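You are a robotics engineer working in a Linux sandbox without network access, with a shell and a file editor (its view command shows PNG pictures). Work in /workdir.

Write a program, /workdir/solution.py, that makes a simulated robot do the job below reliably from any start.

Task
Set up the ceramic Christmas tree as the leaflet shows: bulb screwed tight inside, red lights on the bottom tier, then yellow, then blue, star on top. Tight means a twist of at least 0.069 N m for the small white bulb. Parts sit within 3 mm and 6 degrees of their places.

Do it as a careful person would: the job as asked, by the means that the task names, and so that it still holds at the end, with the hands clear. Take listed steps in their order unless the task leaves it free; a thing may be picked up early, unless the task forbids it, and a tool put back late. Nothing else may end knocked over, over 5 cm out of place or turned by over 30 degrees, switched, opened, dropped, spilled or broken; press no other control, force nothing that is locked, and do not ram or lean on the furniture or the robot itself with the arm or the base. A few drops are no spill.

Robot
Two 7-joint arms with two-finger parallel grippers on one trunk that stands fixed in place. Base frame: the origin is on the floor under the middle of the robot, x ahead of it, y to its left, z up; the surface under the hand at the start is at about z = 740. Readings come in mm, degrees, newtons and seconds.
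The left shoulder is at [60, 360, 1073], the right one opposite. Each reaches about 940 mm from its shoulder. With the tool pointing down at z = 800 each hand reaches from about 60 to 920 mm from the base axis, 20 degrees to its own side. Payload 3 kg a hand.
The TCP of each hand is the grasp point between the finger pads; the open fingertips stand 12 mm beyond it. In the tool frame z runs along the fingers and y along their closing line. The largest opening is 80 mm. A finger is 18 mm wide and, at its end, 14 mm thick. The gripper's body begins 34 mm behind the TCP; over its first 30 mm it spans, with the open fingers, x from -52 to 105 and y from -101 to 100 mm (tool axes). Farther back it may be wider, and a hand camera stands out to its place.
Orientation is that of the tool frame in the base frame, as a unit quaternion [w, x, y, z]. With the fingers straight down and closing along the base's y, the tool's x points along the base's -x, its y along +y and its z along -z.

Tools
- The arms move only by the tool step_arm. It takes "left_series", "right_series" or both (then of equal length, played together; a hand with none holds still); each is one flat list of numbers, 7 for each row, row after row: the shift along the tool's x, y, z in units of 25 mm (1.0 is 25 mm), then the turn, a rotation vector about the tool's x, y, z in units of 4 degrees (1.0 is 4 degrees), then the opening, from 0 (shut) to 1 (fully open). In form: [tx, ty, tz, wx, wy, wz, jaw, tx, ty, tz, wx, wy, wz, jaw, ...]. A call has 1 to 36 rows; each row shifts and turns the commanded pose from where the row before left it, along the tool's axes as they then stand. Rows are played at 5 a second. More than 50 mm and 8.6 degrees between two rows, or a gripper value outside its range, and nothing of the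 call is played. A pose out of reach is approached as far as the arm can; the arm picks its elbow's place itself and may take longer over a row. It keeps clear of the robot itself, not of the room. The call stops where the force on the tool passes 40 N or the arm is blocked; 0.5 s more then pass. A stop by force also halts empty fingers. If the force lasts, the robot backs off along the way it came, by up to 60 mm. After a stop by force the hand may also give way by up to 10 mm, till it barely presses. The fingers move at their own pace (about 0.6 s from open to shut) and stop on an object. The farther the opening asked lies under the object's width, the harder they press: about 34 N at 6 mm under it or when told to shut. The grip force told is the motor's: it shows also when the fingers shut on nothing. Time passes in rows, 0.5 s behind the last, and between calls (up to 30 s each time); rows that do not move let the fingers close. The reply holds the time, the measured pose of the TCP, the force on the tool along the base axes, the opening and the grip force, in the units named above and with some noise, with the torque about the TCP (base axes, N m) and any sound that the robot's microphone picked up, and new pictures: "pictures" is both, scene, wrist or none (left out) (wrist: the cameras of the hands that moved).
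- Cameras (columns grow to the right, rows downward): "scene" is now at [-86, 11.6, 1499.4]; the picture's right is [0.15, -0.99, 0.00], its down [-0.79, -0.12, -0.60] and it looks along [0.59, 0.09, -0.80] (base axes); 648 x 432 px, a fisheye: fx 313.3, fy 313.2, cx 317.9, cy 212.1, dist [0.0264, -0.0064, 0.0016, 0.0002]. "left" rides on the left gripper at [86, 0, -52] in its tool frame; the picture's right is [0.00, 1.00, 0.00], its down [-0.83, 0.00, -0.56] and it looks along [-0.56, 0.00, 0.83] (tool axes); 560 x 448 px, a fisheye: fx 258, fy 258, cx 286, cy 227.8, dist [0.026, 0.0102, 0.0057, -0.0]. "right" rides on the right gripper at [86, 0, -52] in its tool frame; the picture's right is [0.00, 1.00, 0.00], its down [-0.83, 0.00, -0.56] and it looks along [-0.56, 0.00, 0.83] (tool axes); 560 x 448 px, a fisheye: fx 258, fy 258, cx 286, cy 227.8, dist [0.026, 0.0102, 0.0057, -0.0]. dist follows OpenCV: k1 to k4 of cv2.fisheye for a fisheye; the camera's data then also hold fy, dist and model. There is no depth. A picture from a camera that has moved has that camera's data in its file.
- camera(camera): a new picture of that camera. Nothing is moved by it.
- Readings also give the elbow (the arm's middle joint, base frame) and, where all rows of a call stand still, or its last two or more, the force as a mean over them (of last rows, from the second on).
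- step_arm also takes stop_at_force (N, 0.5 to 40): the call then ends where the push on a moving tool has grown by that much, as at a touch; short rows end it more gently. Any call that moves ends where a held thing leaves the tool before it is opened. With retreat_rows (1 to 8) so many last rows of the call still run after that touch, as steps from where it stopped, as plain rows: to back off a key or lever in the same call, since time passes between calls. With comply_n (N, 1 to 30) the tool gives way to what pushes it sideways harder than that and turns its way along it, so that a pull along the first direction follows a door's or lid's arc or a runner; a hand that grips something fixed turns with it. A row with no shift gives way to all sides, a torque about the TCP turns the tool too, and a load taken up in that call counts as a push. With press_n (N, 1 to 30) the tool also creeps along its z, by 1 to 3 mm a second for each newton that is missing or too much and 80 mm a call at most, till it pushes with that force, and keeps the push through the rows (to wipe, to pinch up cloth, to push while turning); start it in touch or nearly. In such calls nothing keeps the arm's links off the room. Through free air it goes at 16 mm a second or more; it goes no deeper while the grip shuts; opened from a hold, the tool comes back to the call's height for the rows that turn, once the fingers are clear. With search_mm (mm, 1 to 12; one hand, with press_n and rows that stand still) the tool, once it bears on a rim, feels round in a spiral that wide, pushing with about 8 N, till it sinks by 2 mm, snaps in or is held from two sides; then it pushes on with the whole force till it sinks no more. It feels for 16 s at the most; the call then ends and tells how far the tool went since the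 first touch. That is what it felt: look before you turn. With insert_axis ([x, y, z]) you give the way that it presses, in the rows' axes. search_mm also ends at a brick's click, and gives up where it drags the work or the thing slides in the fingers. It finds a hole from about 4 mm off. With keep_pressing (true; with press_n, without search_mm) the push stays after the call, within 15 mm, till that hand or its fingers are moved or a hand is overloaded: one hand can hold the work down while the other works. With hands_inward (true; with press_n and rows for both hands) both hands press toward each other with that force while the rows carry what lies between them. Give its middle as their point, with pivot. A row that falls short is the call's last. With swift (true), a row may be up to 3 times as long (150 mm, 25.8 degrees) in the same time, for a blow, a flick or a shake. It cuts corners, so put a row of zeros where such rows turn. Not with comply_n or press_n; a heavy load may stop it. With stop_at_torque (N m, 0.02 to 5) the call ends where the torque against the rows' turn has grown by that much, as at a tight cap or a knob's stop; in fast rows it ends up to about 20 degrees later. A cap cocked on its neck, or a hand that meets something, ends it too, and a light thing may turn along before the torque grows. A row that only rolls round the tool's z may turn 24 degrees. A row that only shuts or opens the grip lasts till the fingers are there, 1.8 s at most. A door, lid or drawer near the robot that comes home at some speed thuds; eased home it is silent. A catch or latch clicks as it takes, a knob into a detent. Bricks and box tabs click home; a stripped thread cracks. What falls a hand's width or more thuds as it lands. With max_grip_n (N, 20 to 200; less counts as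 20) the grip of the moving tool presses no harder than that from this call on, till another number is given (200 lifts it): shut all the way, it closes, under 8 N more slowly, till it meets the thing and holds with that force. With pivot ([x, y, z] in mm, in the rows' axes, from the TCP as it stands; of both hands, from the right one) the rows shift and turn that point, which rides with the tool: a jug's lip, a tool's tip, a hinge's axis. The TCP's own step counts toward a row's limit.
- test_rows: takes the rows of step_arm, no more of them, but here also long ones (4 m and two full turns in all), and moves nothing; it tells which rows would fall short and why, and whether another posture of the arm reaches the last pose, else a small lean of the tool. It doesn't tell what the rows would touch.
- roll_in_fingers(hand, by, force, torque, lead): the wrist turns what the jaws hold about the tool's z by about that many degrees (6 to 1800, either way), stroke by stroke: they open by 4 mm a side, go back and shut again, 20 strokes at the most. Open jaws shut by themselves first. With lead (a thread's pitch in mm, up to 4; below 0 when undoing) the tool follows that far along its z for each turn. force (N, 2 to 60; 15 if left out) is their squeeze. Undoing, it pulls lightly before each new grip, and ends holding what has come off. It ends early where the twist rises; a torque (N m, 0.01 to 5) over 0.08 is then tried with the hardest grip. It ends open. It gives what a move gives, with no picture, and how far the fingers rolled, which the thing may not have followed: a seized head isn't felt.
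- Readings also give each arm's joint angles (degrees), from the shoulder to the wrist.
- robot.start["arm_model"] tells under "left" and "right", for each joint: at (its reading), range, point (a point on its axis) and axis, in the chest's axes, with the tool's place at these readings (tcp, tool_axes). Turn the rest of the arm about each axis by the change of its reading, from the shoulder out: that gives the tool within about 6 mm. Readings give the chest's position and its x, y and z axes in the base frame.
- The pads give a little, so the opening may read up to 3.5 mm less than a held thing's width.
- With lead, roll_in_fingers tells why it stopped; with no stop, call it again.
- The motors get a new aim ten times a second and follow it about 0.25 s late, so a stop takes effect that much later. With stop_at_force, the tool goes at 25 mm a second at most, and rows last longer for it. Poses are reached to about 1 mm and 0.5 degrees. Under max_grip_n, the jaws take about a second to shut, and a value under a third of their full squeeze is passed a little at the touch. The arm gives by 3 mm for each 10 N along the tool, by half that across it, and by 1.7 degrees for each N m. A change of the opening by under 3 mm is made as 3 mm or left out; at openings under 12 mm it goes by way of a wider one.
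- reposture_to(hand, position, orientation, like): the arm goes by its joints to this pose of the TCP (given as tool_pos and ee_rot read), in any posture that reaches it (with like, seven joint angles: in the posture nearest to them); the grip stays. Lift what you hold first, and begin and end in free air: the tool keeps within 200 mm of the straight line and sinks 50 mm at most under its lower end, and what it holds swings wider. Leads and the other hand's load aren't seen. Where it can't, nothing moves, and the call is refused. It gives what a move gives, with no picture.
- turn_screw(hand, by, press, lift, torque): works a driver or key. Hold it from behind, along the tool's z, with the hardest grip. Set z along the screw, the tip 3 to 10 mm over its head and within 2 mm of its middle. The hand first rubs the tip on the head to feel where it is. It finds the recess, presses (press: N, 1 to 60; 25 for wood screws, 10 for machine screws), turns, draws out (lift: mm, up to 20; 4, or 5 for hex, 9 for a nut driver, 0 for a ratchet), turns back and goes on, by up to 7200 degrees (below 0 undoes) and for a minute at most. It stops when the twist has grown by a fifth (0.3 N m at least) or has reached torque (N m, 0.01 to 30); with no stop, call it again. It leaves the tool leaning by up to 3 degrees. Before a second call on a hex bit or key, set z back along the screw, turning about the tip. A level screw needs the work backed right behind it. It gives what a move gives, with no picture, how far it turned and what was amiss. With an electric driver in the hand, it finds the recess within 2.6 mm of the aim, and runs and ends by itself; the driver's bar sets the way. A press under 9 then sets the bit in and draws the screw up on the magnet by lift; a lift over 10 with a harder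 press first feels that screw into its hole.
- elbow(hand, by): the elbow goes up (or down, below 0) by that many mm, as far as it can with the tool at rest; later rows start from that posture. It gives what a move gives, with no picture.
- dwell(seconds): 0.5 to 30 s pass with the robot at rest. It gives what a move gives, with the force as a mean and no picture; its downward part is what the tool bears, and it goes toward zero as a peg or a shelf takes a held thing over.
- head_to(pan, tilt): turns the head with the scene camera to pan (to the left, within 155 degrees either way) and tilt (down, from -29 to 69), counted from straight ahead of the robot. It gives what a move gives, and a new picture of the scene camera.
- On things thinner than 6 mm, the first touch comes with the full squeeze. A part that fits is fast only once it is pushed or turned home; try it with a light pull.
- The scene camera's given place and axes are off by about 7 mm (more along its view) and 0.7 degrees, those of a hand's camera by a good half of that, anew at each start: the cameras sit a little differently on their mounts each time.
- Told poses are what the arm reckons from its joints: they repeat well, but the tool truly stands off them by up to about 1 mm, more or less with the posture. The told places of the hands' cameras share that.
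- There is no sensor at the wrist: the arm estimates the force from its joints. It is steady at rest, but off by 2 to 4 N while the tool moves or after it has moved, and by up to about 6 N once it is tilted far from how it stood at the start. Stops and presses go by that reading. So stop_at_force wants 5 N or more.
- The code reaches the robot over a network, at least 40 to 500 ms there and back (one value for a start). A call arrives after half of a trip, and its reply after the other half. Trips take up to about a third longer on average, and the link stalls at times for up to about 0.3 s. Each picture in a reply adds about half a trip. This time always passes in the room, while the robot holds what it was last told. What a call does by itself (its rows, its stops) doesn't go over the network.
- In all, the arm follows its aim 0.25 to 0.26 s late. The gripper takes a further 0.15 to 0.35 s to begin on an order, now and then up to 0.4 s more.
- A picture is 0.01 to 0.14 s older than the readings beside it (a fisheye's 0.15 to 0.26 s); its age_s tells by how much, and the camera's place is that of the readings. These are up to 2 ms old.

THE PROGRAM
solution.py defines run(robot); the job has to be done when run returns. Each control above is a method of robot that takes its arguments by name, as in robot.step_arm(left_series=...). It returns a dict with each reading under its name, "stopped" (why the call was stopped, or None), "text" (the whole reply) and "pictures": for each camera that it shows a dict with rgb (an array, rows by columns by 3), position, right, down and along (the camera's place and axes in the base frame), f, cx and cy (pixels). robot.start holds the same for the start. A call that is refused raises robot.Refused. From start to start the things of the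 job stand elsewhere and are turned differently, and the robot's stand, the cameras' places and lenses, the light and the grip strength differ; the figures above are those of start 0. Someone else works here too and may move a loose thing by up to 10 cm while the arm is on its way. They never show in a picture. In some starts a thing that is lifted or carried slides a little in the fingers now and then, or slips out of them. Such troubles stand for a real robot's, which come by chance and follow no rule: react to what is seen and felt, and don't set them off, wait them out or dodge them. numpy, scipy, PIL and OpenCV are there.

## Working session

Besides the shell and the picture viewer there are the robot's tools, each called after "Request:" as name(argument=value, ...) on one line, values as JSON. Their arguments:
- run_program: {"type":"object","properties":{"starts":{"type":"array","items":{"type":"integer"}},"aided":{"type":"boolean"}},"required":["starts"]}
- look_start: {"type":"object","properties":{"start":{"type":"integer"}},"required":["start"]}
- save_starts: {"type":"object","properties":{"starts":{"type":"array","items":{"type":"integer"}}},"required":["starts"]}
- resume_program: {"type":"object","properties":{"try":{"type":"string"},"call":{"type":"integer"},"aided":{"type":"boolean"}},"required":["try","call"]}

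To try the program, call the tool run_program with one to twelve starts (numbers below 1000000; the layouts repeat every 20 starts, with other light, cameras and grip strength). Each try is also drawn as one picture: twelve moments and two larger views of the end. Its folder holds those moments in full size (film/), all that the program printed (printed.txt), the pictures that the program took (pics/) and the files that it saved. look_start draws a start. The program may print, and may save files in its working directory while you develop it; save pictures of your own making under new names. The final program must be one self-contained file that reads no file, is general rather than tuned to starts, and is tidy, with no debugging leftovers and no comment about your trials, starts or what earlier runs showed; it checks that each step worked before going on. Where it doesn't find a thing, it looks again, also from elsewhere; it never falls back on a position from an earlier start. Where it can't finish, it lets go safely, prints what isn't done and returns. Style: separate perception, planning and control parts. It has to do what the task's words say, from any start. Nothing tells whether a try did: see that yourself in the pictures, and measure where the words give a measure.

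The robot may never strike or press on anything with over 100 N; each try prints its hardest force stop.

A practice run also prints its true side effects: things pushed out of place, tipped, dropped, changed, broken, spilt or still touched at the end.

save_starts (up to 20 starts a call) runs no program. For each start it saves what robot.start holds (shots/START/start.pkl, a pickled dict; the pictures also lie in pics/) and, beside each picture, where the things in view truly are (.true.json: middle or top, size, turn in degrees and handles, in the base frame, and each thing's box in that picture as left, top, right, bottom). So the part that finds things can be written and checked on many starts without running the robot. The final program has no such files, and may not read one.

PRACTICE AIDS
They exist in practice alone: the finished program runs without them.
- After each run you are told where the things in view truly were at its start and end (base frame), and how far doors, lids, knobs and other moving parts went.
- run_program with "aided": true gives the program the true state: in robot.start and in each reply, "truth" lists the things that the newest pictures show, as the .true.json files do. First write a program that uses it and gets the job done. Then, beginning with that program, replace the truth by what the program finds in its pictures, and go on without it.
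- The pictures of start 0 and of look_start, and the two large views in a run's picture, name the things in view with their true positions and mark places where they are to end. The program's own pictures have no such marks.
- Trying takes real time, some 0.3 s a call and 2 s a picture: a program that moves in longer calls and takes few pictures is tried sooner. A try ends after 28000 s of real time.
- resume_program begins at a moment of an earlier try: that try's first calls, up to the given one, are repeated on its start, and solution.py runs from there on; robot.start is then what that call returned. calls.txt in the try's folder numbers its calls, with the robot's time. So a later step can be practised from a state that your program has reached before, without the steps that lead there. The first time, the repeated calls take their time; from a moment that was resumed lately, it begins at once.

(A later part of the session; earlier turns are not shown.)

```bash
cd /workdir/dev; cat src/40_planning.py src/42_grips.py
```

```text
# ======================================================================================
# Planning: postures, clearances, paths and grips
# ======================================================================================

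SIDES = {"left": 1, "right": -1}
OTHER_SIDE = {"left": "right", "right": "left"}


class Arm:
    """The kinematics of one arm, for many postures at once."""

    NEUTRAL = np.array([10, 10, 5, 110, 0, 70, -45.0])
    PULL = np.array([120, 120, 90, 200, 110, 200, 300.0])
    COMFORT = np.array([(-120, 120), (-70, 70), (-120, 120), (50, 150), (-120, 120), (30, 150),
                        (-185, 95.0)])
    SEEDS = np.array([NEUTRAL, (50, 30, -40, 100, 50, 70, 0), (-30, 30, 50, 100, -50, 70, 0)])
    RADII = np.array([55, 55, 60, 55, 55, 80, 80, 80, 90, 80.0])

    def __init__(self, start, side):
        model = start["arm_model"][side]
        chest = Pose(start["chest position"], np.transpose(start["chest axes"]))
        self.zero = np.array(model["at"], float)
        self.limits = np.array(model["range"], float) + (6, -6)
        self.limits[3, 0], self.limits[5, 0] = 25, 12    # neither stretched nor a straight wrist
        self.points = chest.apply(model["point"])
        self.axes = unit(np.array(model["axis"]) @ chest.R.T)
        self.cross = np.array([np.cross(np.eye(3), axis) for axis in self.axes])
        self.tool = chest @ Pose(model["tcp"],
                                 Rotation.from_matrix(np.transpose(model["tool_axes"])).as_matrix())
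        self.rest = self.solve(np.array([(330, SIDES[side] * 520, 1150)]), DOWN[None])[0][0]

    def chain(self, q):
        """The tool's places and orientations, and the joints' points and axes."""
        a = np.radians(q - self.zero)[..., None, None]
        turns = np.eye(3) + np.sin(a) * self.cross + (1 - np.cos(a)) * (self.cross @ self.cross)
        R, shift = np.tile(np.eye(3), (len(q), 1, 1)), np.zeros((len(q), 3))
        points, axes = np.empty((len(q), 7, 3)), np.empty((len(q), 7, 3))
        for i in range(7):
            points[:, i], axes[:, i] = R @ self.points[i] + shift, R @ self.axes[i]
            R = R @ turns[:, i]
            shift = points[:, i] - R @ self.points[i]
        return R @ self.tool.p + shift, R @ self.tool.R, points, axes

    def pose(self, q):
        p, R, _, _ = self.chain(q[None])
        return Pose(p[0], R[0])

    def balls(self, q):
        """The middles of balls that cover the wrist, the forearm and the upper arm."""
        p, R, points, axes = self.chain(q)
        shoulder, elbow, wrist = points[:, 1], points[:, 3], points[:, 5]
        return np.stack([p - 180 * R[..., 2], p - 230 * R[..., 2], wrist,
                         wrist - 55 * axes[:, 5], wrist + 55 * axes[:, 5],
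                         *[wrist + t * (elbow - wrist) for t in (0.3, 0.5, 0.75, 1)],
                         (shoulder + elbow) / 2], 1)

    def strain(self, q):
        """How awkward the postures are, and the slope of that."""
        over = (q - np.clip(q, *self.COMFORT.T)) / 15
        off = (q - self.NEUTRAL) / self.PULL
        return (over ** 2 + off ** 2).sum(1), 2 * over / 15 + 2 * off / self.PULL

    def settle(self, p, R, q, steps, easing):
        """Moves postures onto the poses; gives them with their strain, infinite if they fail."""
        q, middle = q.copy(), self.limits[6].mean()
        for step in range(steps + 1):
            at, facing, points, axes = self.chain(q)
            error = np.hstack([(p - at) / 300,
                               Rotation.from_matrix(R @ facing.swapaxes(1, 2)).as_rotvec()])
            if step == steps:
                break
            J = np.concatenate([np.cross(axes, at[:, None] - points) / 300, axes], 2)
            ease = np.clip(-self.strain(q)[1] * easing * (step < steps - 4), -0.15, 0.15)
            rest = error - np.einsum("nij,ni->nj", J, ease)
            weights = np.linalg.solve(J.swapaxes(1, 2) @ J + 0.002 * np.eye(6), rest[..., None])
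            change = ease + (J @ weights)[..., 0]
            q += np.degrees(change / np.maximum(1, np.abs(change).max(1, keepdims=True) / 0.5))
            q[:, 6] = (q[:, 6] - middle + 180) % 360 - 180 + middle
            q[:, :6] = np.clip(q[:, :6], *self.limits[:6].T)
        reached = (np.abs(error).max(1) < 0.003) & (np.abs(q[:, 6] - middle)
                                                    < self.limits[6, 1] - middle)
        return q, np.where(reached, self.strain(q)[0], np.inf)

    def solve(self, p, R):
        """The least awkward posture for each pose."""
        count, seeds = len(p), len(self.SEEDS)
        q, strain = self.settle(np.repeat(p, seeds, 0), np.repeat(R, seeds, 0),
                                np.tile(self.SEEDS, (count, 1)), 30, 3.0)
        best = np.arange(count) * seeds + strain.reshape(count, seeds).argmin(1)
        return q[best], strain[best]


class Space:
    """The room as one hand finds it: obstacles, its opening, and what it carries."""

    BODY = np.vstack([block.surface(14) for block in HAND_BLOCKS])
    BODY_MARGIN, ARM_MARGIN, FAR = 3, 8, 30

    def __init__(self, arm, things, opening, load=None):
        self.arm, self.things = arm, things
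        blocks = finger_blocks(opening)
        fingers = [b.surface(4) for b in blocks[:2]] + [b.surface(8) for b in blocks[2:]]
        near = np.vstack(fingers + ([load.points()] if load else []))
        self.cloud = np.vstack([near, self.BODY])
        self.margins = np.r_[np.zeros(len(near)), np.full(len(self.BODY), self.BODY_MARGIN)]

    def gaps(self, points, margins):
        """For each set of points, its least gap to the obstacles and that to the floors."""
        flat, margins = points.reshape(-1, 3), np.tile(margins, len(points))
        reach = margins.max() + self.FAR
        gaps = np.full((2, len(flat)), float(self.FAR))
        low, high = flat.min(0) - reach, flat.max(0) + reach
        for thing in self.things:
            corners = thing.points()
            first, last = corners.min(0), corners.max(0)
            if (first > high).any() or (last < low).any():
                continue
            near = np.flatnonzero(flat[:, 2] < last[2] + reach)
            for i in (0, 1):
                near = near[(flat[near, i] > first[i] - reach) & (flat[near, i] < last[i] + reach)]
            if len(near):
                row = gaps[int(thing.floor)]
                row[near] = np.minimum(row[near], thing.distance(flat[near]) - margins[near])
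        return gaps.reshape(2, len(points), -1).min(2)

    def hand_gaps(self, p, R):
        return self.gaps(self.cloud @ R.swapaxes(1, 2) + p[:, None], self.margins)

    def arm_gap(self, q):
        return self.gaps(self.arm.balls(q), self.arm.RADII + self.ARM_MARGIN).min(0)

    def posture_gap(self, q):
        return np.minimum(self.hand_gaps(*self.arm.chain(q)[:2]).min(0), self.arm_gap(q))

    def rate(self, routes, least=1.0, ample=6.0):
        """Rates routes, which are lists of tool poses of one length, passed in straight lines.

        Gives a score for each (minus infinity if it can't be done) and its first posture.
        """
        p = np.array([[pose.p for pose in route] for route in routes])
        R = np.array([[pose.R for pose in route] for route in routes])
        gap, strain = np.full(len(routes), float(ample)), np.zeros(len(routes))
        q = np.zeros((len(routes), 7))
        for k in reversed(range(p.shape[1])):
            live = np.flatnonzero(gap >= least)
            if len(live):
                to_things, to_floors = self.hand_gaps(p[live, k], R[live, k])
                gap[live] = np.minimum(gap[live], np.where(to_floors > 0.3, to_things, -np.inf))
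        live = np.flatnonzero(gap >= least)
        for k in reversed(range(p.shape[1])):
            if not len(live):
                break
            if k == p.shape[1] - 1:
                found, cost = self.arm.solve(p[live, k], R[live, k])
            else:
                found, cost = self.arm.settle(p[live, k], R[live, k], q[live], 8, 0.0)
                cost[np.abs(found - q[live]).max(1) > 100] = np.inf
            cost[self.arm_gap(found) < 0] = np.inf
            q[live], strain[live] = found, np.maximum(strain[live], cost)
            live = live[np.isfinite(cost)]
        return np.where(gap >= least, gap - ample - strain, -np.inf), q

    def transit(self, start, goal):
        """Postures that lead from one to the other by straight moves of the joints."""
        wanted = min(20, *self.posture_gap(np.array([start, goal]))) - 2

        def clear(*postures):
            return all(self.posture_gap(np.linspace(a, b, 2 + int(np.abs(b - a).max() / 3))).min()
                       >= wanted for a, b in zip(postures, postures[1:]))

        def raised(q, height):
            pose = self.arm.pose(q)
            p = np.array([[*pose.p[:2], max(height, pose.p[2] + 10)]])
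            return self.arm.settle(p, pose.R[None], q[None], 12, 0.0)[0][0]

        if clear(start, goal):
            return [goal]
        lowest = min(self.arm.pose(q).p[2] for q in (start, goal))
        heights = lowest + np.array([50, 100, 170, 250, 330])
        for height in heights:
            first, last = raised(start, height), raised(goal, height)
            for way in ([first], [last], [first, last]):
                if clear(start, *way, goal):
                    return [*way, goal]
        random = np.random.default_rng(0)
        for _ in range(150):
            first, last = (raised(q, random.choice(heights)) for q in (start, goal))
            between = np.clip((first + last) / 2 + random.normal(0, 25, 7), *self.arm.limits.T)
            if clear(first, between, last) and clear(start, first) and clear(last, goal):
                return [first, between, last, goal]
        raise Setback("there is no free way for the arm")


def arm_as_things(arm, q, pose, opening):
    """An arm with its hand, as obstacles for the other one."""
    return [Thing("arm", Balls(arm.balls(q[None])[0], arm.RADII), Pose()),
            *hand_as_things(pose, opening)]


# ---- Grips, and the choice of hand, grip and place

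class Grip:
    """A way to hold a thing: its pose in the tool frame and its width between the pads.

    The pads meet its axis at the height, at that point of the tool frame. With a positive slant
    its lower end turns toward the hand's camera. A slight skew goes away as the fingers close;
    with a skew of 90 they take it by its ends.
    """

    def __init__(self, width, height, point, slant=0, roll=0, skew=0):
        R = turn(Y, slant) @ DOWN @ turn(X, skew) @ turn(Z, roll)
        self.pose = Pose(point - height * R[:, 2], R)
        self.width, self.height, self.cost = width, height, min(abs(skew), 45) / 10
        self.opening = width + 9 + abs(skew) % 90 / 3

    def centred(self, hold):
        """The thing's pose in the tool frame, once the pads have closed on it."""
        contact = hold.apply(self.height * Z)
        axis = unit(hold.axis * (1, 0, 1)) if abs(hold.axis[1]) < 0.5 else hold.axis
        return adjusted(hold, np.r_[-contact[1] * Y, np.degrees(np.cross(hold.axis, axis))], contact)


def lying_grip(name, slant, height, width=None, **more):
    """A grip on a lying part, with the pads' lower corners as near the floor as they may go."""
    lean, radius = slant % 180 - 90, LYING_HEIGHTS[name]
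    side, slope = (1 if lean > 0 else -1), np.tan(np.radians(abs(lean))) + 1e-6
    rise = min(radius - 0.8, 7)
    middle = (min(rise / slope, 18 * np.hypot(1, slope) - rise * slope) - rise * slope) / 2
    point = (9 * side, 0, FINGERTIP) - turn(Y, lean) @ (side * middle, 0, rise)
    return Grip(width or 2 * radius, height, point, slant, **more)


# Grips with which a part can be put in its place, and further ones that only serve to move it.
GRIPS = {"bulb": [lying_grip("bulb", slant, 27) for slant in (-70, -80, -90)]
         + [Grip(21, 27, 7 * Z, slant) for slant in (50, 30, 0, -45)],
         "star": [Grip(10, 33, 4 * Z, slant) for slant in (30, 15, 0, -30)]
         + [lying_grip("star", slant, 22, 25, roll=90) for slant in (-90, -80)]}
SPARE_GRIPS = {"bulb": [lying_grip("bulb", side * slant, 27, skew=skew) for skew in (0, 22, -22)
                        for slant in (90, 70, 110, 125) for side in (1, -1)]
               + [lying_grip("bulb", slant, 24, 47, skew=90) for slant in (90, 65, 115)],
               "star": [lying_grip("star", slant, 24, 25, roll=90) for slant in (80, 115, -115)]}
for colour in COLOURS:
    GRIPS[colour] = ([Grip(11.6, 20, 8 * Z, slant) for slant in (30, 20, 10, 0)]
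                     + [lying_grip(colour, slant, 20.5) for slant in (-70, -80, -90)]
                     + [Grip(11.6, 20, 8 * Z, -45)])
    SPARE_GRIPS[colour] = (
        [lying_grip(colour, slant, 20, skew=skew) for skew in (0, 22, -22)
         for slant in (80, 70, 60, 50, 100, 110, 120, -100, -110, -120, -130, -136)]
        + [lying_grip(colour, slant, 17, 34, skew=skew) for skew in (90, -90)
           for slant in (90, 70, 55, 45, 40, 110)]
        + [Grip(11.6, 20, 8 * Z, -25)])
CARRYING_GRIPS = {"tree": Grip(35, 156, 0 * Z), "base": Grip(58, 39, 8 * Z)}
SCREWING_GRIP = Grip(21, 32, 0 * Z)

# A way for a hand: to which goal, at what roll about the goal's axis, and through which poses.
# The last of them is the tool's pose at the goal; the posture is that for the first.
Way = collections.namedtuple("Way", "goal roll route score side posture", defaults=[None] * 3)


def back(tool, distance, up=0):
    """The tool drawn back along its fingers, and raised."""
    return tool.stepped(-distance * Z).moved(up * Z)


def pick_route(tool):
    return [back(tool, *step) for step in
            ((110, 0), (40, 0), (20, 0), (10, 0), (0, 50), (0, 25), (0, 10), (0, 0))]


def put_route(tool):
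    return [back(tool, *step) for step in
            ((50, 80), (35, 35), (15, 22), (0, 14), (35, 0), (15, 0), (0, 0))]


def carry_route(tool, target, height):
    """From one pose to the other, at that height of the TCP."""
    first, last = (Pose((*pose.p[:2], height), R) for pose, R in
                   ((tool, straightened(tool).R), (target, target.R)))
    shift, rotation = first.step_to(last)
    return [first.stepped(shift * k / 4, rotation * k / 4) for k in range(5)] + [target]


def straightened(pose):
    """The pose, turned so that its axis is plumb."""
    plumb = Z * np.sign(pose.axis[2])
    return Pose(pose.p, turn(np.degrees(np.cross(pose.axis, plumb))) @ pose.R)


def tool_for(goal, roll, hold):
    """The tool's pose when what it holds is at the goal, rolled about its own axis."""
    return goal.stepped(rotation=roll * Z) @ hold.inverse()


def best_of(ways):
    return max(filter(None, ways), key=lambda way: way.score, default=None)


class Planner:
    """Chooses among the ways to take and to place things, with the other arm at rest."""

    AMPLE = -1.5        # the score of a way that needs no bettering
    ROLLS = range(0, 360, 15)

    def __init__(self, arms, scene, ignored=()):
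        self.arms, self.scene, self.ignored = arms, scene, ignored

    def choose(self, side, ways, opening, without=(), least=1.5, costs=0):
        """The best of the ways that keep the least gap to all things, or None."""
        if not ways:
            return None
        other = self.arms[OTHER_SIDE[side]]
        resting = arm_as_things(other, other.rest, other.pose(other.rest), FULLY_OPEN)
        space = Space(self.arms[side], self.scene.things([*without, *self.ignored]) + resting,
                      opening)
        scores, postures = space.rate([way.route for way in ways], least)
        scores -= np.add(costs, [10 * abs(way.route[-1].R[2, 1]) for way in ways])
        k = scores.argmax()
        if np.isfinite(scores[k]):
            return ways[k]._replace(score=scores[k], side=side, posture=postures[k])
        return None

    def pick(self, side, part, grip, least=1.5, near=None):
        """The best way to grip the part from above; with near, only ways close to that pose."""
        if part.name == "star":
            frame, rolls = part.pose, (0, 180)
        else:
            frame, rolls = Pose.along(part.pose.p, part.pose.axis), self.ROLLS
        sunk = self.scene.floor_under(part.middle) - part.points()[:, 2].min()
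        frame = frame.moved(np.clip(sunk, 0, 2) * Z)
        tools = {roll: tool_for(frame, roll, grip.pose) for roll in rolls}
        ways = [Way(part, roll, pick_route(tool)) for roll, tool in tools.items()
                if tool.axis[2] < -0.62 and not (near and np.linalg.norm(near.step_to(tool)[1]) > 25)]
        return self.choose(side, ways, grip.opening, [part], least)

    def picks(self, part, grips):
        """All ways to take the part, each with its grip."""
        for grip, side in itertools.product(grips, self.arms):
            if pick := self.pick(side, part, grip):
                yield pick, grip

    def put(self, side, name, grip, hold=None, least=1.5):
        """The best way to set a small part into a place that is meant for it."""
        ways = [Way(key, roll, put_route(tool_for(place, roll, hold or grip.pose)))
                for key, place in self.scene.places(name).items()
                for roll in ((0, 180) if name == "star" else self.ROLLS)]
        return self.choose(side, ways, grip.opening, least=least)

    def direct_pick(self, part):
        """The best way to take the part so that it can be put in its place, with its grip."""
        best, grips = (-np.inf, None), GRIPS[part.name]
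        for pick, grip in self.picks(part, grips):
            if put := self.put(pick.side, part.name, grip):
                score = pick.score + put.score - grips.index(grip) / 3
                if score > best[0]:
                    best = (score, (pick, grip))
                if score > 2 * self.AMPLE:
                    break
        return best[1]

    def any_pick(self, part):
        """The best way to take the part at all, with its grip."""
        return max(self.picks(part, GRIPS[part.name] + SPARE_GRIPS[part.name]),
                   key=lambda pair: pair[0].score - pair[1].cost, default=None)

    def obstacle_to(self, part):
        """A loose part or the tree that has to go before the part can be taken, or None."""
        near = [thing for thing in (*self.scene.loose, self.scene.tree)
                if thing is not part and thing.distance(part.middle) < 200]
        near.sort(key=lambda thing: (thing is self.scene.tree, thing.distance(part.middle)))
        for count, thing in enumerate(near, 1):
            if Planner(self.arms, self.scene, near[:count]).any_pick(part):
                return thing
        return None

    def tree_turn(self, part):
        """A pose for the tree, turned so that the part can be put in, or None."""
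        best = (-np.inf, None)
        for pick, grip in self.picks(part, GRIPS[part.name]):
            for angle in sorted(range(-165, 181, 15), key=abs)[1:]:
                pose = self.scene.tree.pose.stepped(rotation=angle * Z)
                put = Planner(self.arms, self.scene.with_tree_at(pose)).put(
                    pick.side, part.name, grip, least=2)
                if put and put.score - abs(angle) / 60 > best[0]:
                    best = (put.score - abs(angle) / 60, pose)
            if best[1]:
                break
        return best[1]

    def carry(self, thing, goals, lift):
        """The best way to carry the tree or the base, upright, to one of the poses."""
        grip, ways = CARRYING_GRIPS[thing.name], []
        for goal, roll in itertools.product(goals, self.ROLLS):
            tool, target = (tool_for(pose, roll, grip.pose) for pose in (thing.pose, goal))
            path = carry_route(tool, target, max(tool.p[2], target.p[2]) + lift)
            ways.append(Way(goal, roll, [back(tool, 110), tool, *path]))
        return best_of(self.choose(side, ways, grip.opening, [thing]) for side in self.arms)

    def free_spots(self, thing, radius, room):
        """Level spots on the tray and the table with that room round a thing, the nearest first."""
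        scene = self.scene
        local = grid(np.arange(radius - TABLE_FRONT, 131, 15), np.arange(-420, 421, 15), [0])
        beyond = (np.abs(local) - TRAY.high)[:, :2].max(1)
        local[:, 2] = -TRAY_HEIGHT * (beyond > 0)
        spots = scene.tray.pose.apply(local[(beyond < -min(radius, 50)) | (beyond > radius + 5)])
        spots = spots[spots[:, 0] > 320]
        for other, height in itertools.product(scene.things([thing]), (8, 25)):
            if not other.floor:
                spots = spots[other.distance(spots + height * Z) > radius + room]
        return spots[np.argsort(np.linalg.norm(spots - thing.pose.p, axis=1))]

    def aside(self, side, part, grip, hold):
        """A way to put a part down where either hand can take it again with the plainest grip.

        The part's pose tells where it is, and whether it is to stand or to lie.
        """
        scene, axis, lying = self.scene, part.pose.axis, part.pose.tilt > 45
        if lying:
            level = turn(Z, -heading_of(axis)) @ turn(unit(np.cross(Z, axis)), 90 - part.pose.tilt)
            resting = Pose((-BULK[part.name], 0, LYING_HEIGHTS[part.name]), level @ part.pose.R)
            headings = np.arange(-105, 106, 15)
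        else:
            resting, headings = Pose(R=straightened(part.pose).R), np.arange(0, 360, 30)
        spots = self.free_spots(part, 25, 20)
        for thing, room in ((scene.base, 170), (scene.tree, 130), (scene.leaflet, 130)):
            spots = spots[thing.distance(spots + 10 * Z) > room]
        best = (-1, None)
        for spot in spots[::max(1, len(spots) // 25)]:
            goals = [Pose(spot, turn(Z, heading)) @ resting for heading in headings]
            ways = [Way(goal, 0, pick_route(goal.moved(Z) @ hold.inverse())) for goal in goals]
            if way := self.choose(side, ways, grip.opening, costs=lying * abs(headings) / 60):
                moved = Thing(part.name, part.shape, way.goal)
                grip_then = next(self.picks(moved, GRIPS[part.name]), (None, grip))[1]
                hands = sum(pick.score > -4 for pick, _ in self.picks(moved, [grip_then]))
                best = max(best, (hands, way), key=lambda pair: pair[0])
                if hands == 2:
                    break
        return best[1]

    def tree_aside(self, part):
        """The best way to set the tree down far from the part and clear of the base."""
        tree = self.scene.tree
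        spots = [spot for spot in self.free_spots(tree, 90, 12)
                 if flat_distance(spot, part.middle) > 280
                 and flat_distance(spot, self.scene.base.pose.p) > 200]
        goals = [Pose(spot, straightened(tree.pose).R) for spot in spots[:60:6]]
        return next(filter(None, (self.carry(tree, [goal], 90) for goal in goals)), None)

    def steadier_base(self):
        """A pose near by where the base stands more surely on the tray or off it, or None."""
        scene, base = self.scene, self.scene.base
        shifts = grid(*[np.arange(-40, 41, 5)] * 2, [0])
        shifts = shifts[np.argsort(np.linalg.norm(shifts, axis=1))]
        spots = base.pose.p + shifts[np.linalg.norm(shifts, axis=1) <= 40]
        beyond = (np.abs(scene.tray.pose.local(spots)) - TRAY.high)[:, :2].max(1)
        support = np.where(beyond > 65, 40, np.minimum(-beyond, 40))
        if support[0] > 30:
            return None
        for other in scene.things([base]):
            if not other.floor:
                support[other.distance(np.c_[spots[:, :2], np.full(len(spots), scene.height + 18)])
                        < 68] = -100
        best = spots[support.argmax()]
        if support.max() < max(support[0] + 10, 8):
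            return None
        return Pose((*best[:2], scene.floor_under(best)), straightened(base.pose).R)

    def parts_in_the_way(self):
        """The loose parts that would be out of reach with the tree on its base."""
        future = self.scene.with_tree_at(self.scene.tree_place())
        future.filled = set(range(len(HOLES) - 1))
        planner = Planner(self.arms, future)
        return [part for part in self.scene.loose
                if future.tree.distance(part.points()).min() < 8
                or not any(planner.picks(part, GRIPS[part.name] + SPARE_GRIPS[part.name]))]
```

```bash
cd /workdir/dev; cat src/50_control.py src/55_skills.py
```

```text
# ======================================================================================
# Control
# ======================================================================================

class Link:
    """Calls the robot and keeps its newest readings."""

    def __init__(self, robot):
        self.robot, self.readings = robot, dict(robot.start)

    def call(self, tool, **arguments):
        try:
            reply = getattr(self.robot, tool)(**arguments)
        except self.robot.Refused as refusal:
            raise Refusal(f"{tool} was refused: {refusal}") from None
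        self.readings.update(reply)
        return reply


class Hand:
    """One arm with its gripper and its camera."""

    ROWS_PER_CALL = 36
    LONGEST_SWING = 50      # of any joint but the last, in one change of posture
    FREE_AIR = TABLE_HEIGHT + 295

    def __init__(self, link, side):
        self.link, self.side = link, side
        self.arm = Arm(link.robot.start, side)
        self.mount = CAMERA_MOUNT
        self.opening = FULLY_OPEN
        self.load = self.grip = None    # the thing it holds, and how
        self.hold = None                # that thing's pose in the tool frame

    def reading(self, name):
        return np.array(self.link.readings[f"{self.side}_{name}"], float)

    @property
    def pose(self):
        w, x, y, z = self.reading("ee_rot")
        return Pose(self.reading("tool_pos"), Rotation.from_quat([x, y, z, w]).as_matrix())

    @property
    def posture(self):
        return self.reading("joint angles")

    @property
    def width(self):
        return float(self.reading("grip_width"))

    def carried(self):
        """What it holds, in the tool frame."""
        return self.load and Thing(self.load.name, self.load.shape, self.hold)

    def call(self, tool, **arguments):
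        reply = self.link.call(tool, **arguments)
        if self.load and (self.width < 2 or "left the tool" in (reply["stopped"] or "")):
            name, self.load = self.load.name, None
            raise Setback(f"the {name} part slipped out of the fingers")
        return reply

    def play(self, steps, pictures="none", **options):
        """Plays steps (shift, rotation); gives the last reply."""
        rows = [[*shift / 25, *rotation / 4, self.opening / FULLY_OPEN]
                for shift, rotation in steps]
        for first in range(0, len(rows), self.ROWS_PER_CALL):
            batch = rows[first:first + self.ROWS_PER_CALL]
            reply = self.call(
                "step_arm", **{f"{self.side}_series": np.ravel(batch).tolist()}, **options,
                pictures=pictures if first + len(batch) == len(rows) else "none")
            if reply["stopped"]:
                break
        return reply

    def steps_through(self, poses, step, turn_step):
        path = [self.pose]
        for pose in poses:
            path += path[-1].path_to(pose, step, turn_step)
        return [a.step_to(b) for a, b in zip(path, path[1:])]

    def pause(self, rows):
        return [(np.zeros(3), np.zeros(3))] * rows

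    def move(self, *poses, step=25, turn_step=8, settle=0, **options):
        """Goes through the poses in straight lines."""
        reply = self.play(self.steps_through(poses, step, turn_step) + self.pause(settle), **options)
        if reply["stopped"]:
            raise Setback(f"the {self.side} hand was stopped: {reply['stopped']}")
        return reply

    def feel(self, *poses, force=7, step=5):
        """Goes slowly through the poses till it meets something; tells how far it fell short."""
        self.play(self.steps_through(poses, step, 4), stop_at_force=force)
        return np.linalg.norm(poses[-1].p - self.pose.p)

    def reposture(self, q):
        """Lets the arm find its own way to the posture; tells whether it found one."""
        pose = self.arm.pose(q)
        x, y, z, w = Rotation.from_matrix(pose.R).as_quat().tolist()
        try:
            reply = self.call("reposture_to", hand=self.side, position=pose.p.tolist(),
                              orientation=[w, x, y, z], like=q.tolist())
        except Refusal:
            return False
        if reply["stopped"]:
            raise Setback(f"the {self.side} arm was stopped: {reply['stopped']}")
        return True

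    def swing(self, first, last):
        """Goes from one posture to the other. Low down, the tool is led along the planned path."""
        p, R, _, _ = self.arm.chain(np.linspace(first, last, 11))
        if p[:, 2].min() < self.FREE_AIR or not self.reposture(last):
            turns = np.degrees(Rotation.from_matrix(R[1:] @ R[:-1].swapaxes(1, 2)).magnitude())
            rows = 10 * max(np.linalg.norm(np.diff(p, axis=0), axis=1).max() / 45, turns.max() / 8)
            self.move(*map(self.arm.pose, np.linspace(first, last, 2 + int(rows))[1:]),
                      step=49, turn_step=8.5)
            if np.abs(self.posture - last).max() > 12:
                self.reposture(last)
        if np.linalg.norm(self.pose.p - p[-1]) > 10:
            raise Setback(f"the {self.side} arm didn't arrive")

    def follow(self, postures):
        """Goes through the postures by straight moves of the joints."""
        for goal in postures:
            count = 1 + int(np.abs(goal - self.posture)[:6].max() / self.LONGEST_SWING)
            for first, last in itertools.pairwise(np.linspace(self.posture, goal, count + 1)):
                self.swing(first, last)

    def set_opening(self, opening, **options):
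        self.opening = opening
        self.play(self.pause(1), **options)

    def grasp(self, thing, grip, force):
        """Shuts the fingers on the thing, and checks that they have it."""
        self.set_opening(0, max_grip_n=force)
        if not -4.5 < self.width - grip.width < 3:
            raise Setback(f"the fingers didn't get hold of the {thing.name} part")
        self.load, self.grip = thing, grip
        self.hold = grip.centred(self.pose.inverse() @ thing.pose)

    def release(self):
        self.load = None
        self.set_opening(self.grip.opening)

    def twist(self, torque, pitch):
        """Screws in what is between the fingers; tells whether the torque was reached."""
        reply = self.call("roll_in_fingers", hand=self.side, by=1800, force=15, torque=torque,
                          lead=pitch)
        self.opening = self.width
        return "rose to the torque" in reply["text"]

    def look(self, *poses, **options):
        """Goes through the poses, comes to rest and takes a picture."""
        reply = self.move(*poses, settle=2, pictures="wrist", **options)
        return View(reply["pictures"][self.side], self.pose, self.mount,
                    self.width - 3 * bool(self.load))    # the pads bulge round what they hold


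class Crew:
    """The two hands at work in the scene; only one of them is away from its rest at a time."""

    GENTLE, FIRM = 20, 200      # limits of the grip force
    UNSEEN = Thing("anything", TABLE, Pose((0, 0, TABLE_HEIGHT + 235)))
    SURVEY = [(400, 380, 0, 72), (610, 380, 0, 78), (610, 120, 0, 78), (400, 120, 0, 72)]
    FURTHER = [(500, 540, -30, 80), (720, 250, 0, 90), (670, 0, -45, 85), (450, 250, -60, 90)]

    def __init__(self, robot):
        link = Link(robot)
        self.hands = {side: Hand(link, side) for side in SIDES}
        self.arms = {side: hand.arm for side, hand in self.hands.items()}
        self.scene = None
        self.random = np.random.default_rng(0)

    @property
    def planner(self):
        return Planner(self.arms, self.scene)

    def other(self, hand):
        return self.hands[OTHER_SIDE[hand.side]]

    # ---- Getting about

    def space(self, hand, keep_high=False):
        other = self.other(hand)
        things = arm_as_things(other.arm, other.posture, other.pose, other.width)
        things += self.scene.things([hand.load]) if self.scene else []
        things += [self.UNSEEN] if keep_high or not self.scene else []
        return Space(hand.arm, things, hand.width, hand.carried())

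    def travel(self, hand, posture, keep_high=False):
        if np.abs(hand.posture - posture).max() > 1:
            hand.follow(self.space(hand, keep_high).transit(hand.posture, posture))

    def reach(self, hand, pose, keep_high=False):
        """Goes to the pose, if that can be done; tells whether it could."""
        scores, postures = self.space(hand, keep_high).rate([[pose]])
        if np.isfinite(scores[0]):
            self.travel(hand, postures[0], keep_high)
        return np.isfinite(scores[0])

    def park(self, hand):
        self.travel(hand, hand.arm.rest)

    def begin(self, way, opening=None):
        """Brings a hand to the beginning of the way, and gives that hand."""
        hand = self.hands[way.side]
        self.park(self.other(hand))
        if opening:
            hand.set_opening(opening)
        self.travel(hand, way.posture)
        return hand

    def withdraw(self):
        """Takes the hands out of tight places, and to their rests."""
        for hand in self.hands.values():
            if self.space(hand).posture_gap(hand.posture[None])[0] < 15:
                if hand.load:
                    hand.feel(hand.pose.moved(40 * Z), force=12)
                else:
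                    hand.set_opening(min(hand.width + 6, FULLY_OPEN))
                    hand.feel(back(hand.pose, 50), force=12)
        for hand in sorted(self.hands.values(), key=lambda hand: -hand.pose.p[2]):
            self.park(hand)

    # ---- Looking round

    def look_from(self, hand, x, y, heading, elevation):
        """Brings the camera high over the table; y and heading count toward the hand's side."""
        sign = SIDES[hand.side]
        R = pointing(sign * heading, 55.7 - elevation) @ CAMERA_MOUNT.R
        camera = Pose((x, sign * y, TABLE_HEIGHT + 395), R)
        return self.reach(hand, camera @ CAMERA_MOUNT.inverse(), keep_high=True)

    def prepare(self):
        """Clears the view and finds how the cameras sit on the hands."""
        for hand in self.hands.values():
            hand.move(Pose((*hand.pose.p[:2], TABLE_HEIGHT + 380), hand.pose.R))
        for hand in self.hands.values():
            self.park(hand)
        for hand in self.hands.values():
            views = []
            for y in (200, 330, 80):
                self.look_from(hand, 340, y, 0, 115)
                for opening in (20, 50, 80):
                    hand.set_opening(opening)
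                    views.append(hand.look())
                mount, quality = fit_mount(views)
                if quality > 0.8:
                    break
            hand.mount = mount
            self.park(hand)

    def views_from(self, stations, scatter):
        views = []
        for hand in self.hands.values():
            if not hand.load:
                hand.set_opening(FULLY_OPEN)
            for station in stations:
                if self.look_from(hand, *station + scatter * self.random.uniform(-1, 1, 4)
                                  * (40, 40, 30, 5)):
                    views.append(hand.look())
            self.park(hand)
        return views

    def survey(self):
        """Finds all things anew; looks from further places while any of them is missing."""
        views, trouble = [], None
        for stations, scatter in ((self.SURVEY, 0), (self.FURTHER, 0), (self.SURVEY, 1)):
            views += self.views_from(stations, scatter)
            try:
                scene = self.scene or Scene(views)
                scene.update(views, [hand.load for hand in self.hands.values() if hand.load])
                self.scene, trouble = scene, None
                if scene.complete():
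                    break
            except Setback as setback:
                trouble = setback
        if trouble:
            raise trouble

    # ---- Small parts

    def take(self, pick, grip):
        """Picks a part up; gives the hand, or None if a closer look calls for another plan."""
        hand, part = self.begin(pick, grip.opening), pick.goal
        far, near = pick.route[:2]
        views = [hand.look(far)]
        self.scene.confirm(part, views)
        views.append(hand.look(near))
        part.views += views
        self.scene.refind(part, part.views)
        pick = self.planner.pick(hand.side, part, grip, least=0.3, near=pick.route[-1])
        if not pick:
            hand.move(far)
            if len(part.views) > 6:
                raise Setback(f"the {part.name} part can't be got at")
            return None
        tool = pick.route[-1]
        part.pose = tool @ grip.pose
        hand.move(back(tool, 30))
        if hand.feel(tool) > 3:
            raise Setback(f"the fingers met something at the {part.name} part")
        self.scene.refine(part, views + [hand.look()])
        hand.grasp(part, grip, self.GENTLE)
        self.scene.loose.remove(part)
        hand.move(tool.moved(20 * Z), step=6)
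        hand.move(tool.moved(50 * Z))
        return hand

    def measure_hold(self, hand):
        """Shows the held part to the other hand's camera, to learn how it sits in the fingers."""
        observer, sign = self.other(hand), SIDES[hand.side]
        for place in ((400, 0, TABLE_HEIGHT + 320), (360, 0, TABLE_HEIGHT + 380)):
            shown = Pose(place, turn(X, -45 * sign) @ DOWN)
            if self.reach(hand, shown):
                break
        else:
            raise Setback("there is no room to inspect the part")
        watching = Pose(place, turn(X, 45 * sign) @ pointing(90 * sign)).stepped((25, 0, -65))
        holders = {}
        for pose in (shown, shown.stepped(rotation=180 * Z)):
            if self.reach(hand, pose) and self.reach(observer, watching):
                own, view = hand.look(), observer.look()
                view.screens += own.screens
                holders.update({own: own.tool, view: own.tool})
            self.travel(observer, observer.arm.rest)
        hand.hold = search_hold(holders, hand.load.name, hand.hold, hand.grip.height)

    def keeps_hold(self, hand, views, others=()):
        """Tells whether the held part has slid no more than a little, and takes that much up."""
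        hold, quality = follow_hold(views, hand.load.name, hand.hold, hand.grip.height, others)
        kept = quality > 0.45 and np.linalg.norm(hold.p - hand.hold.p) < 2.5
        if kept:
            hand.hold = hold
        return kept

    def push_in(self, hand, place, roll, nudge):
        """Lowers the held part into the place; tells whether it went in, or else draws it back.

        The nudge shifts the aim in the direction that the hand's camera judges worst.
        """
        tool = tool_for(place, roll, hand.hold)
        far, near, beside, above, *_, tool = put_route(tool.moved(nudge * np.cross(tool.R[:, 1], Z)))
        hand.move(beside, above, step=12)
        if hand.feel(tool, force=6, step=3) < 3 and self.keeps_hold(
                hand, [hand.look()], [Thing("hole", HOLE, place)]):
            return True
        hand.move(above, step=6)
        hand.move(near, far)
        return False

    def insert(self, hand):
        """Puts the held part into its place; tells whether there was a way to."""
        scene, part = self.scene, hand.load
        host = scene.base if part.name == "bulb" else scene.tree
        for attempt, nudge in enumerate((0, 0, 0, 1.8, -1.8)):
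            put = self.planner.put(hand.side, part.name, hand.grip, hand.hold, least=0.3)
            if not put:
                return False
            self.begin(put)
            views = [hand.look(pose) for pose in put.route[:2]]
            scene.refind(host, views)
            if (self.keeps_hold(hand, views) or attempt > 0) and self.push_in(
                    hand, scene.places(part.name)[put.goal], put.roll, nudge):
                far, near = put_route(hand.pose)[:2]
                hand.release()
                hand.move(back(hand.pose, 35), step=10)
                scene.accept(part.name, put.goal, [hand.look(near), hand.look(far)])
                return True
            self.measure_hold(hand)
        raise Setback(f"the {part.name} part doesn't go in")

    def put_aside(self, hand):
        """Puts the held part down on a free spot."""
        part = hand.load
        way = self.planner.aside(hand.side, part, hand.grip, hand.hold)
        if not way:
            raise Setback(f"there is no room to put the {part.name} part down")
        self.begin(way)
        tool = way.route[-1]
        hand.move(tool.moved(50 * Z), tool.moved(12 * Z))
        hand.feel(tool.moved(-1.5 * Z), force=5, step=3)
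        part.pose, part.views = way.goal, []
        hand.release()
        self.scene.loose.append(part)
        hand.move(way.route[2], step=8)
        self.scene.refind(part, [hand.look(pose) for pose in way.route[1::-1]])

    def screw_bulb(self):
        """Turns the bulb till it is tight, and feels whether it has gone all the way in."""
        scene, grip = self.scene, SCREWING_GRIP
        bulb = Thing("bulb", BULB, scene.places("bulb")[None])
        bare = copy.copy(scene)
        bare.bulb_in = False
        way = best_of(Planner(self.arms, bare).pick(side, bulb, grip) for side in self.arms)
        if not way:
            raise Setback("no hand reaches the bulb in its socket")
        hand = self.begin(way, grip.opening + 4)
        scene.refind(scene.base, [hand.look(pose) for pose in way.route[:2]])
        tool = Pose(scene.base.pose.apply((BULB_ON_THREAD + grip.height) * Z), way.route[-1].R)
        hand.move(back(tool, 35))
        if hand.feel(tool) > 3:
            raise Setback("the fingers met something at the bulb")
        hand.set_opening(0, max_grip_n=self.GENTLE)
        if hand.width < grip.width - 5:
            scene.bulb_in = False
            raise Setback("the bulb is not in its socket")
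        if not any(hand.twist(BULB_TORQUE, BULB_PITCH) for _ in range(4)):
            raise Setback("the bulb doesn't get tight")
        hand.move(back(tool, 40))
        hand.set_opening(0)
        top = scene.base.pose.p[2] + BULB_TIGHT + BULB.height
        hand.feel(Pose((*tool.p[:2], top + FINGERTIP - 6), tool.R), force=5, step=3)
        proud = hand.pose.p[2] - FINGERTIP - top
        hand.move(way.route[0])
        if abs(proud) > 4:
            raise Setback("the bulb has not gone all the way in")

    # ---- The tree and the base

    def carry(self, thing, way, lift, on_base=False):
        """Carries the tree or the base along the way; the base is looked at first if it is the goal."""
        scene, grip, goal = self.scene, CARRYING_GRIPS[thing.name], way.goal
        hand = self.begin(way, grip.opening + 4)
        far, tool = way.route[:2]
        if on_base and not scene.tree_up:
            over = back(way.route[-1], 110)
            views = [hand.look(over), hand.look(over.stepped((40, 0, 30)))]
            scene.refind(scene.base, views)
            goal = Pose(scene.tree_place().p, goal.R)
        views = [hand.look(far)]
        scene.refind(thing, views)
        views.append(hand.look(back(tool_for(thing.pose, way.roll, grip.pose), 45)))
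        scene.refind(thing, views)
        tool, origin = tool_for(thing.pose, way.roll, grip.pose), thing.pose
        hand.move(back(tool, 40))
        if hand.feel(tool) > 3:
            raise Setback(f"the fingers met something at the {thing.name}")
        hand.grasp(thing, grip, self.FIRM)
        try:
            self.set_down(hand, goal, lift)
        except Setback:
            if hand.load:
                self.set_down(hand, origin, lift, exact=False)
            raise

    def set_down(self, hand, goal, lift, exact=True):
        """Brings the held tree or base to the goal, lets go of it and checks where it stands."""
        thing = hand.load
        target = goal @ hand.hold.inverse()
        path = carry_route(hand.pose, target, max(hand.pose.p[2], target.p[2]) + lift)
        hand.move(path[0], step=8)
        hand.move(*path[1:-1], step=14, turn_step=6)
        for _ in range(4):
            if thing.name == "tree":
                hand.hold = tree_in_hand(hand.look(), self.scene.filled, hand.hold)
            target = goal @ hand.hold.inverse()
            hand.move(target.moved(min(lift, 14) * Z), step=10)
            hand.feel(target.moved(-4 * Z), step=3)
            if hand.pose.p[2] < target.p[2] + 4.5 or not exact:
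                break
            hand.move(target.moved(14 * Z), step=6)
        else:
            raise Setback(f"the {thing.name} doesn't go down into its place")
        thing.pose = hand.pose @ hand.hold
        hand.release()
        self.scene.refind(thing, [hand.look(back(target, distance), step=12) for distance in (45, 110)])
```

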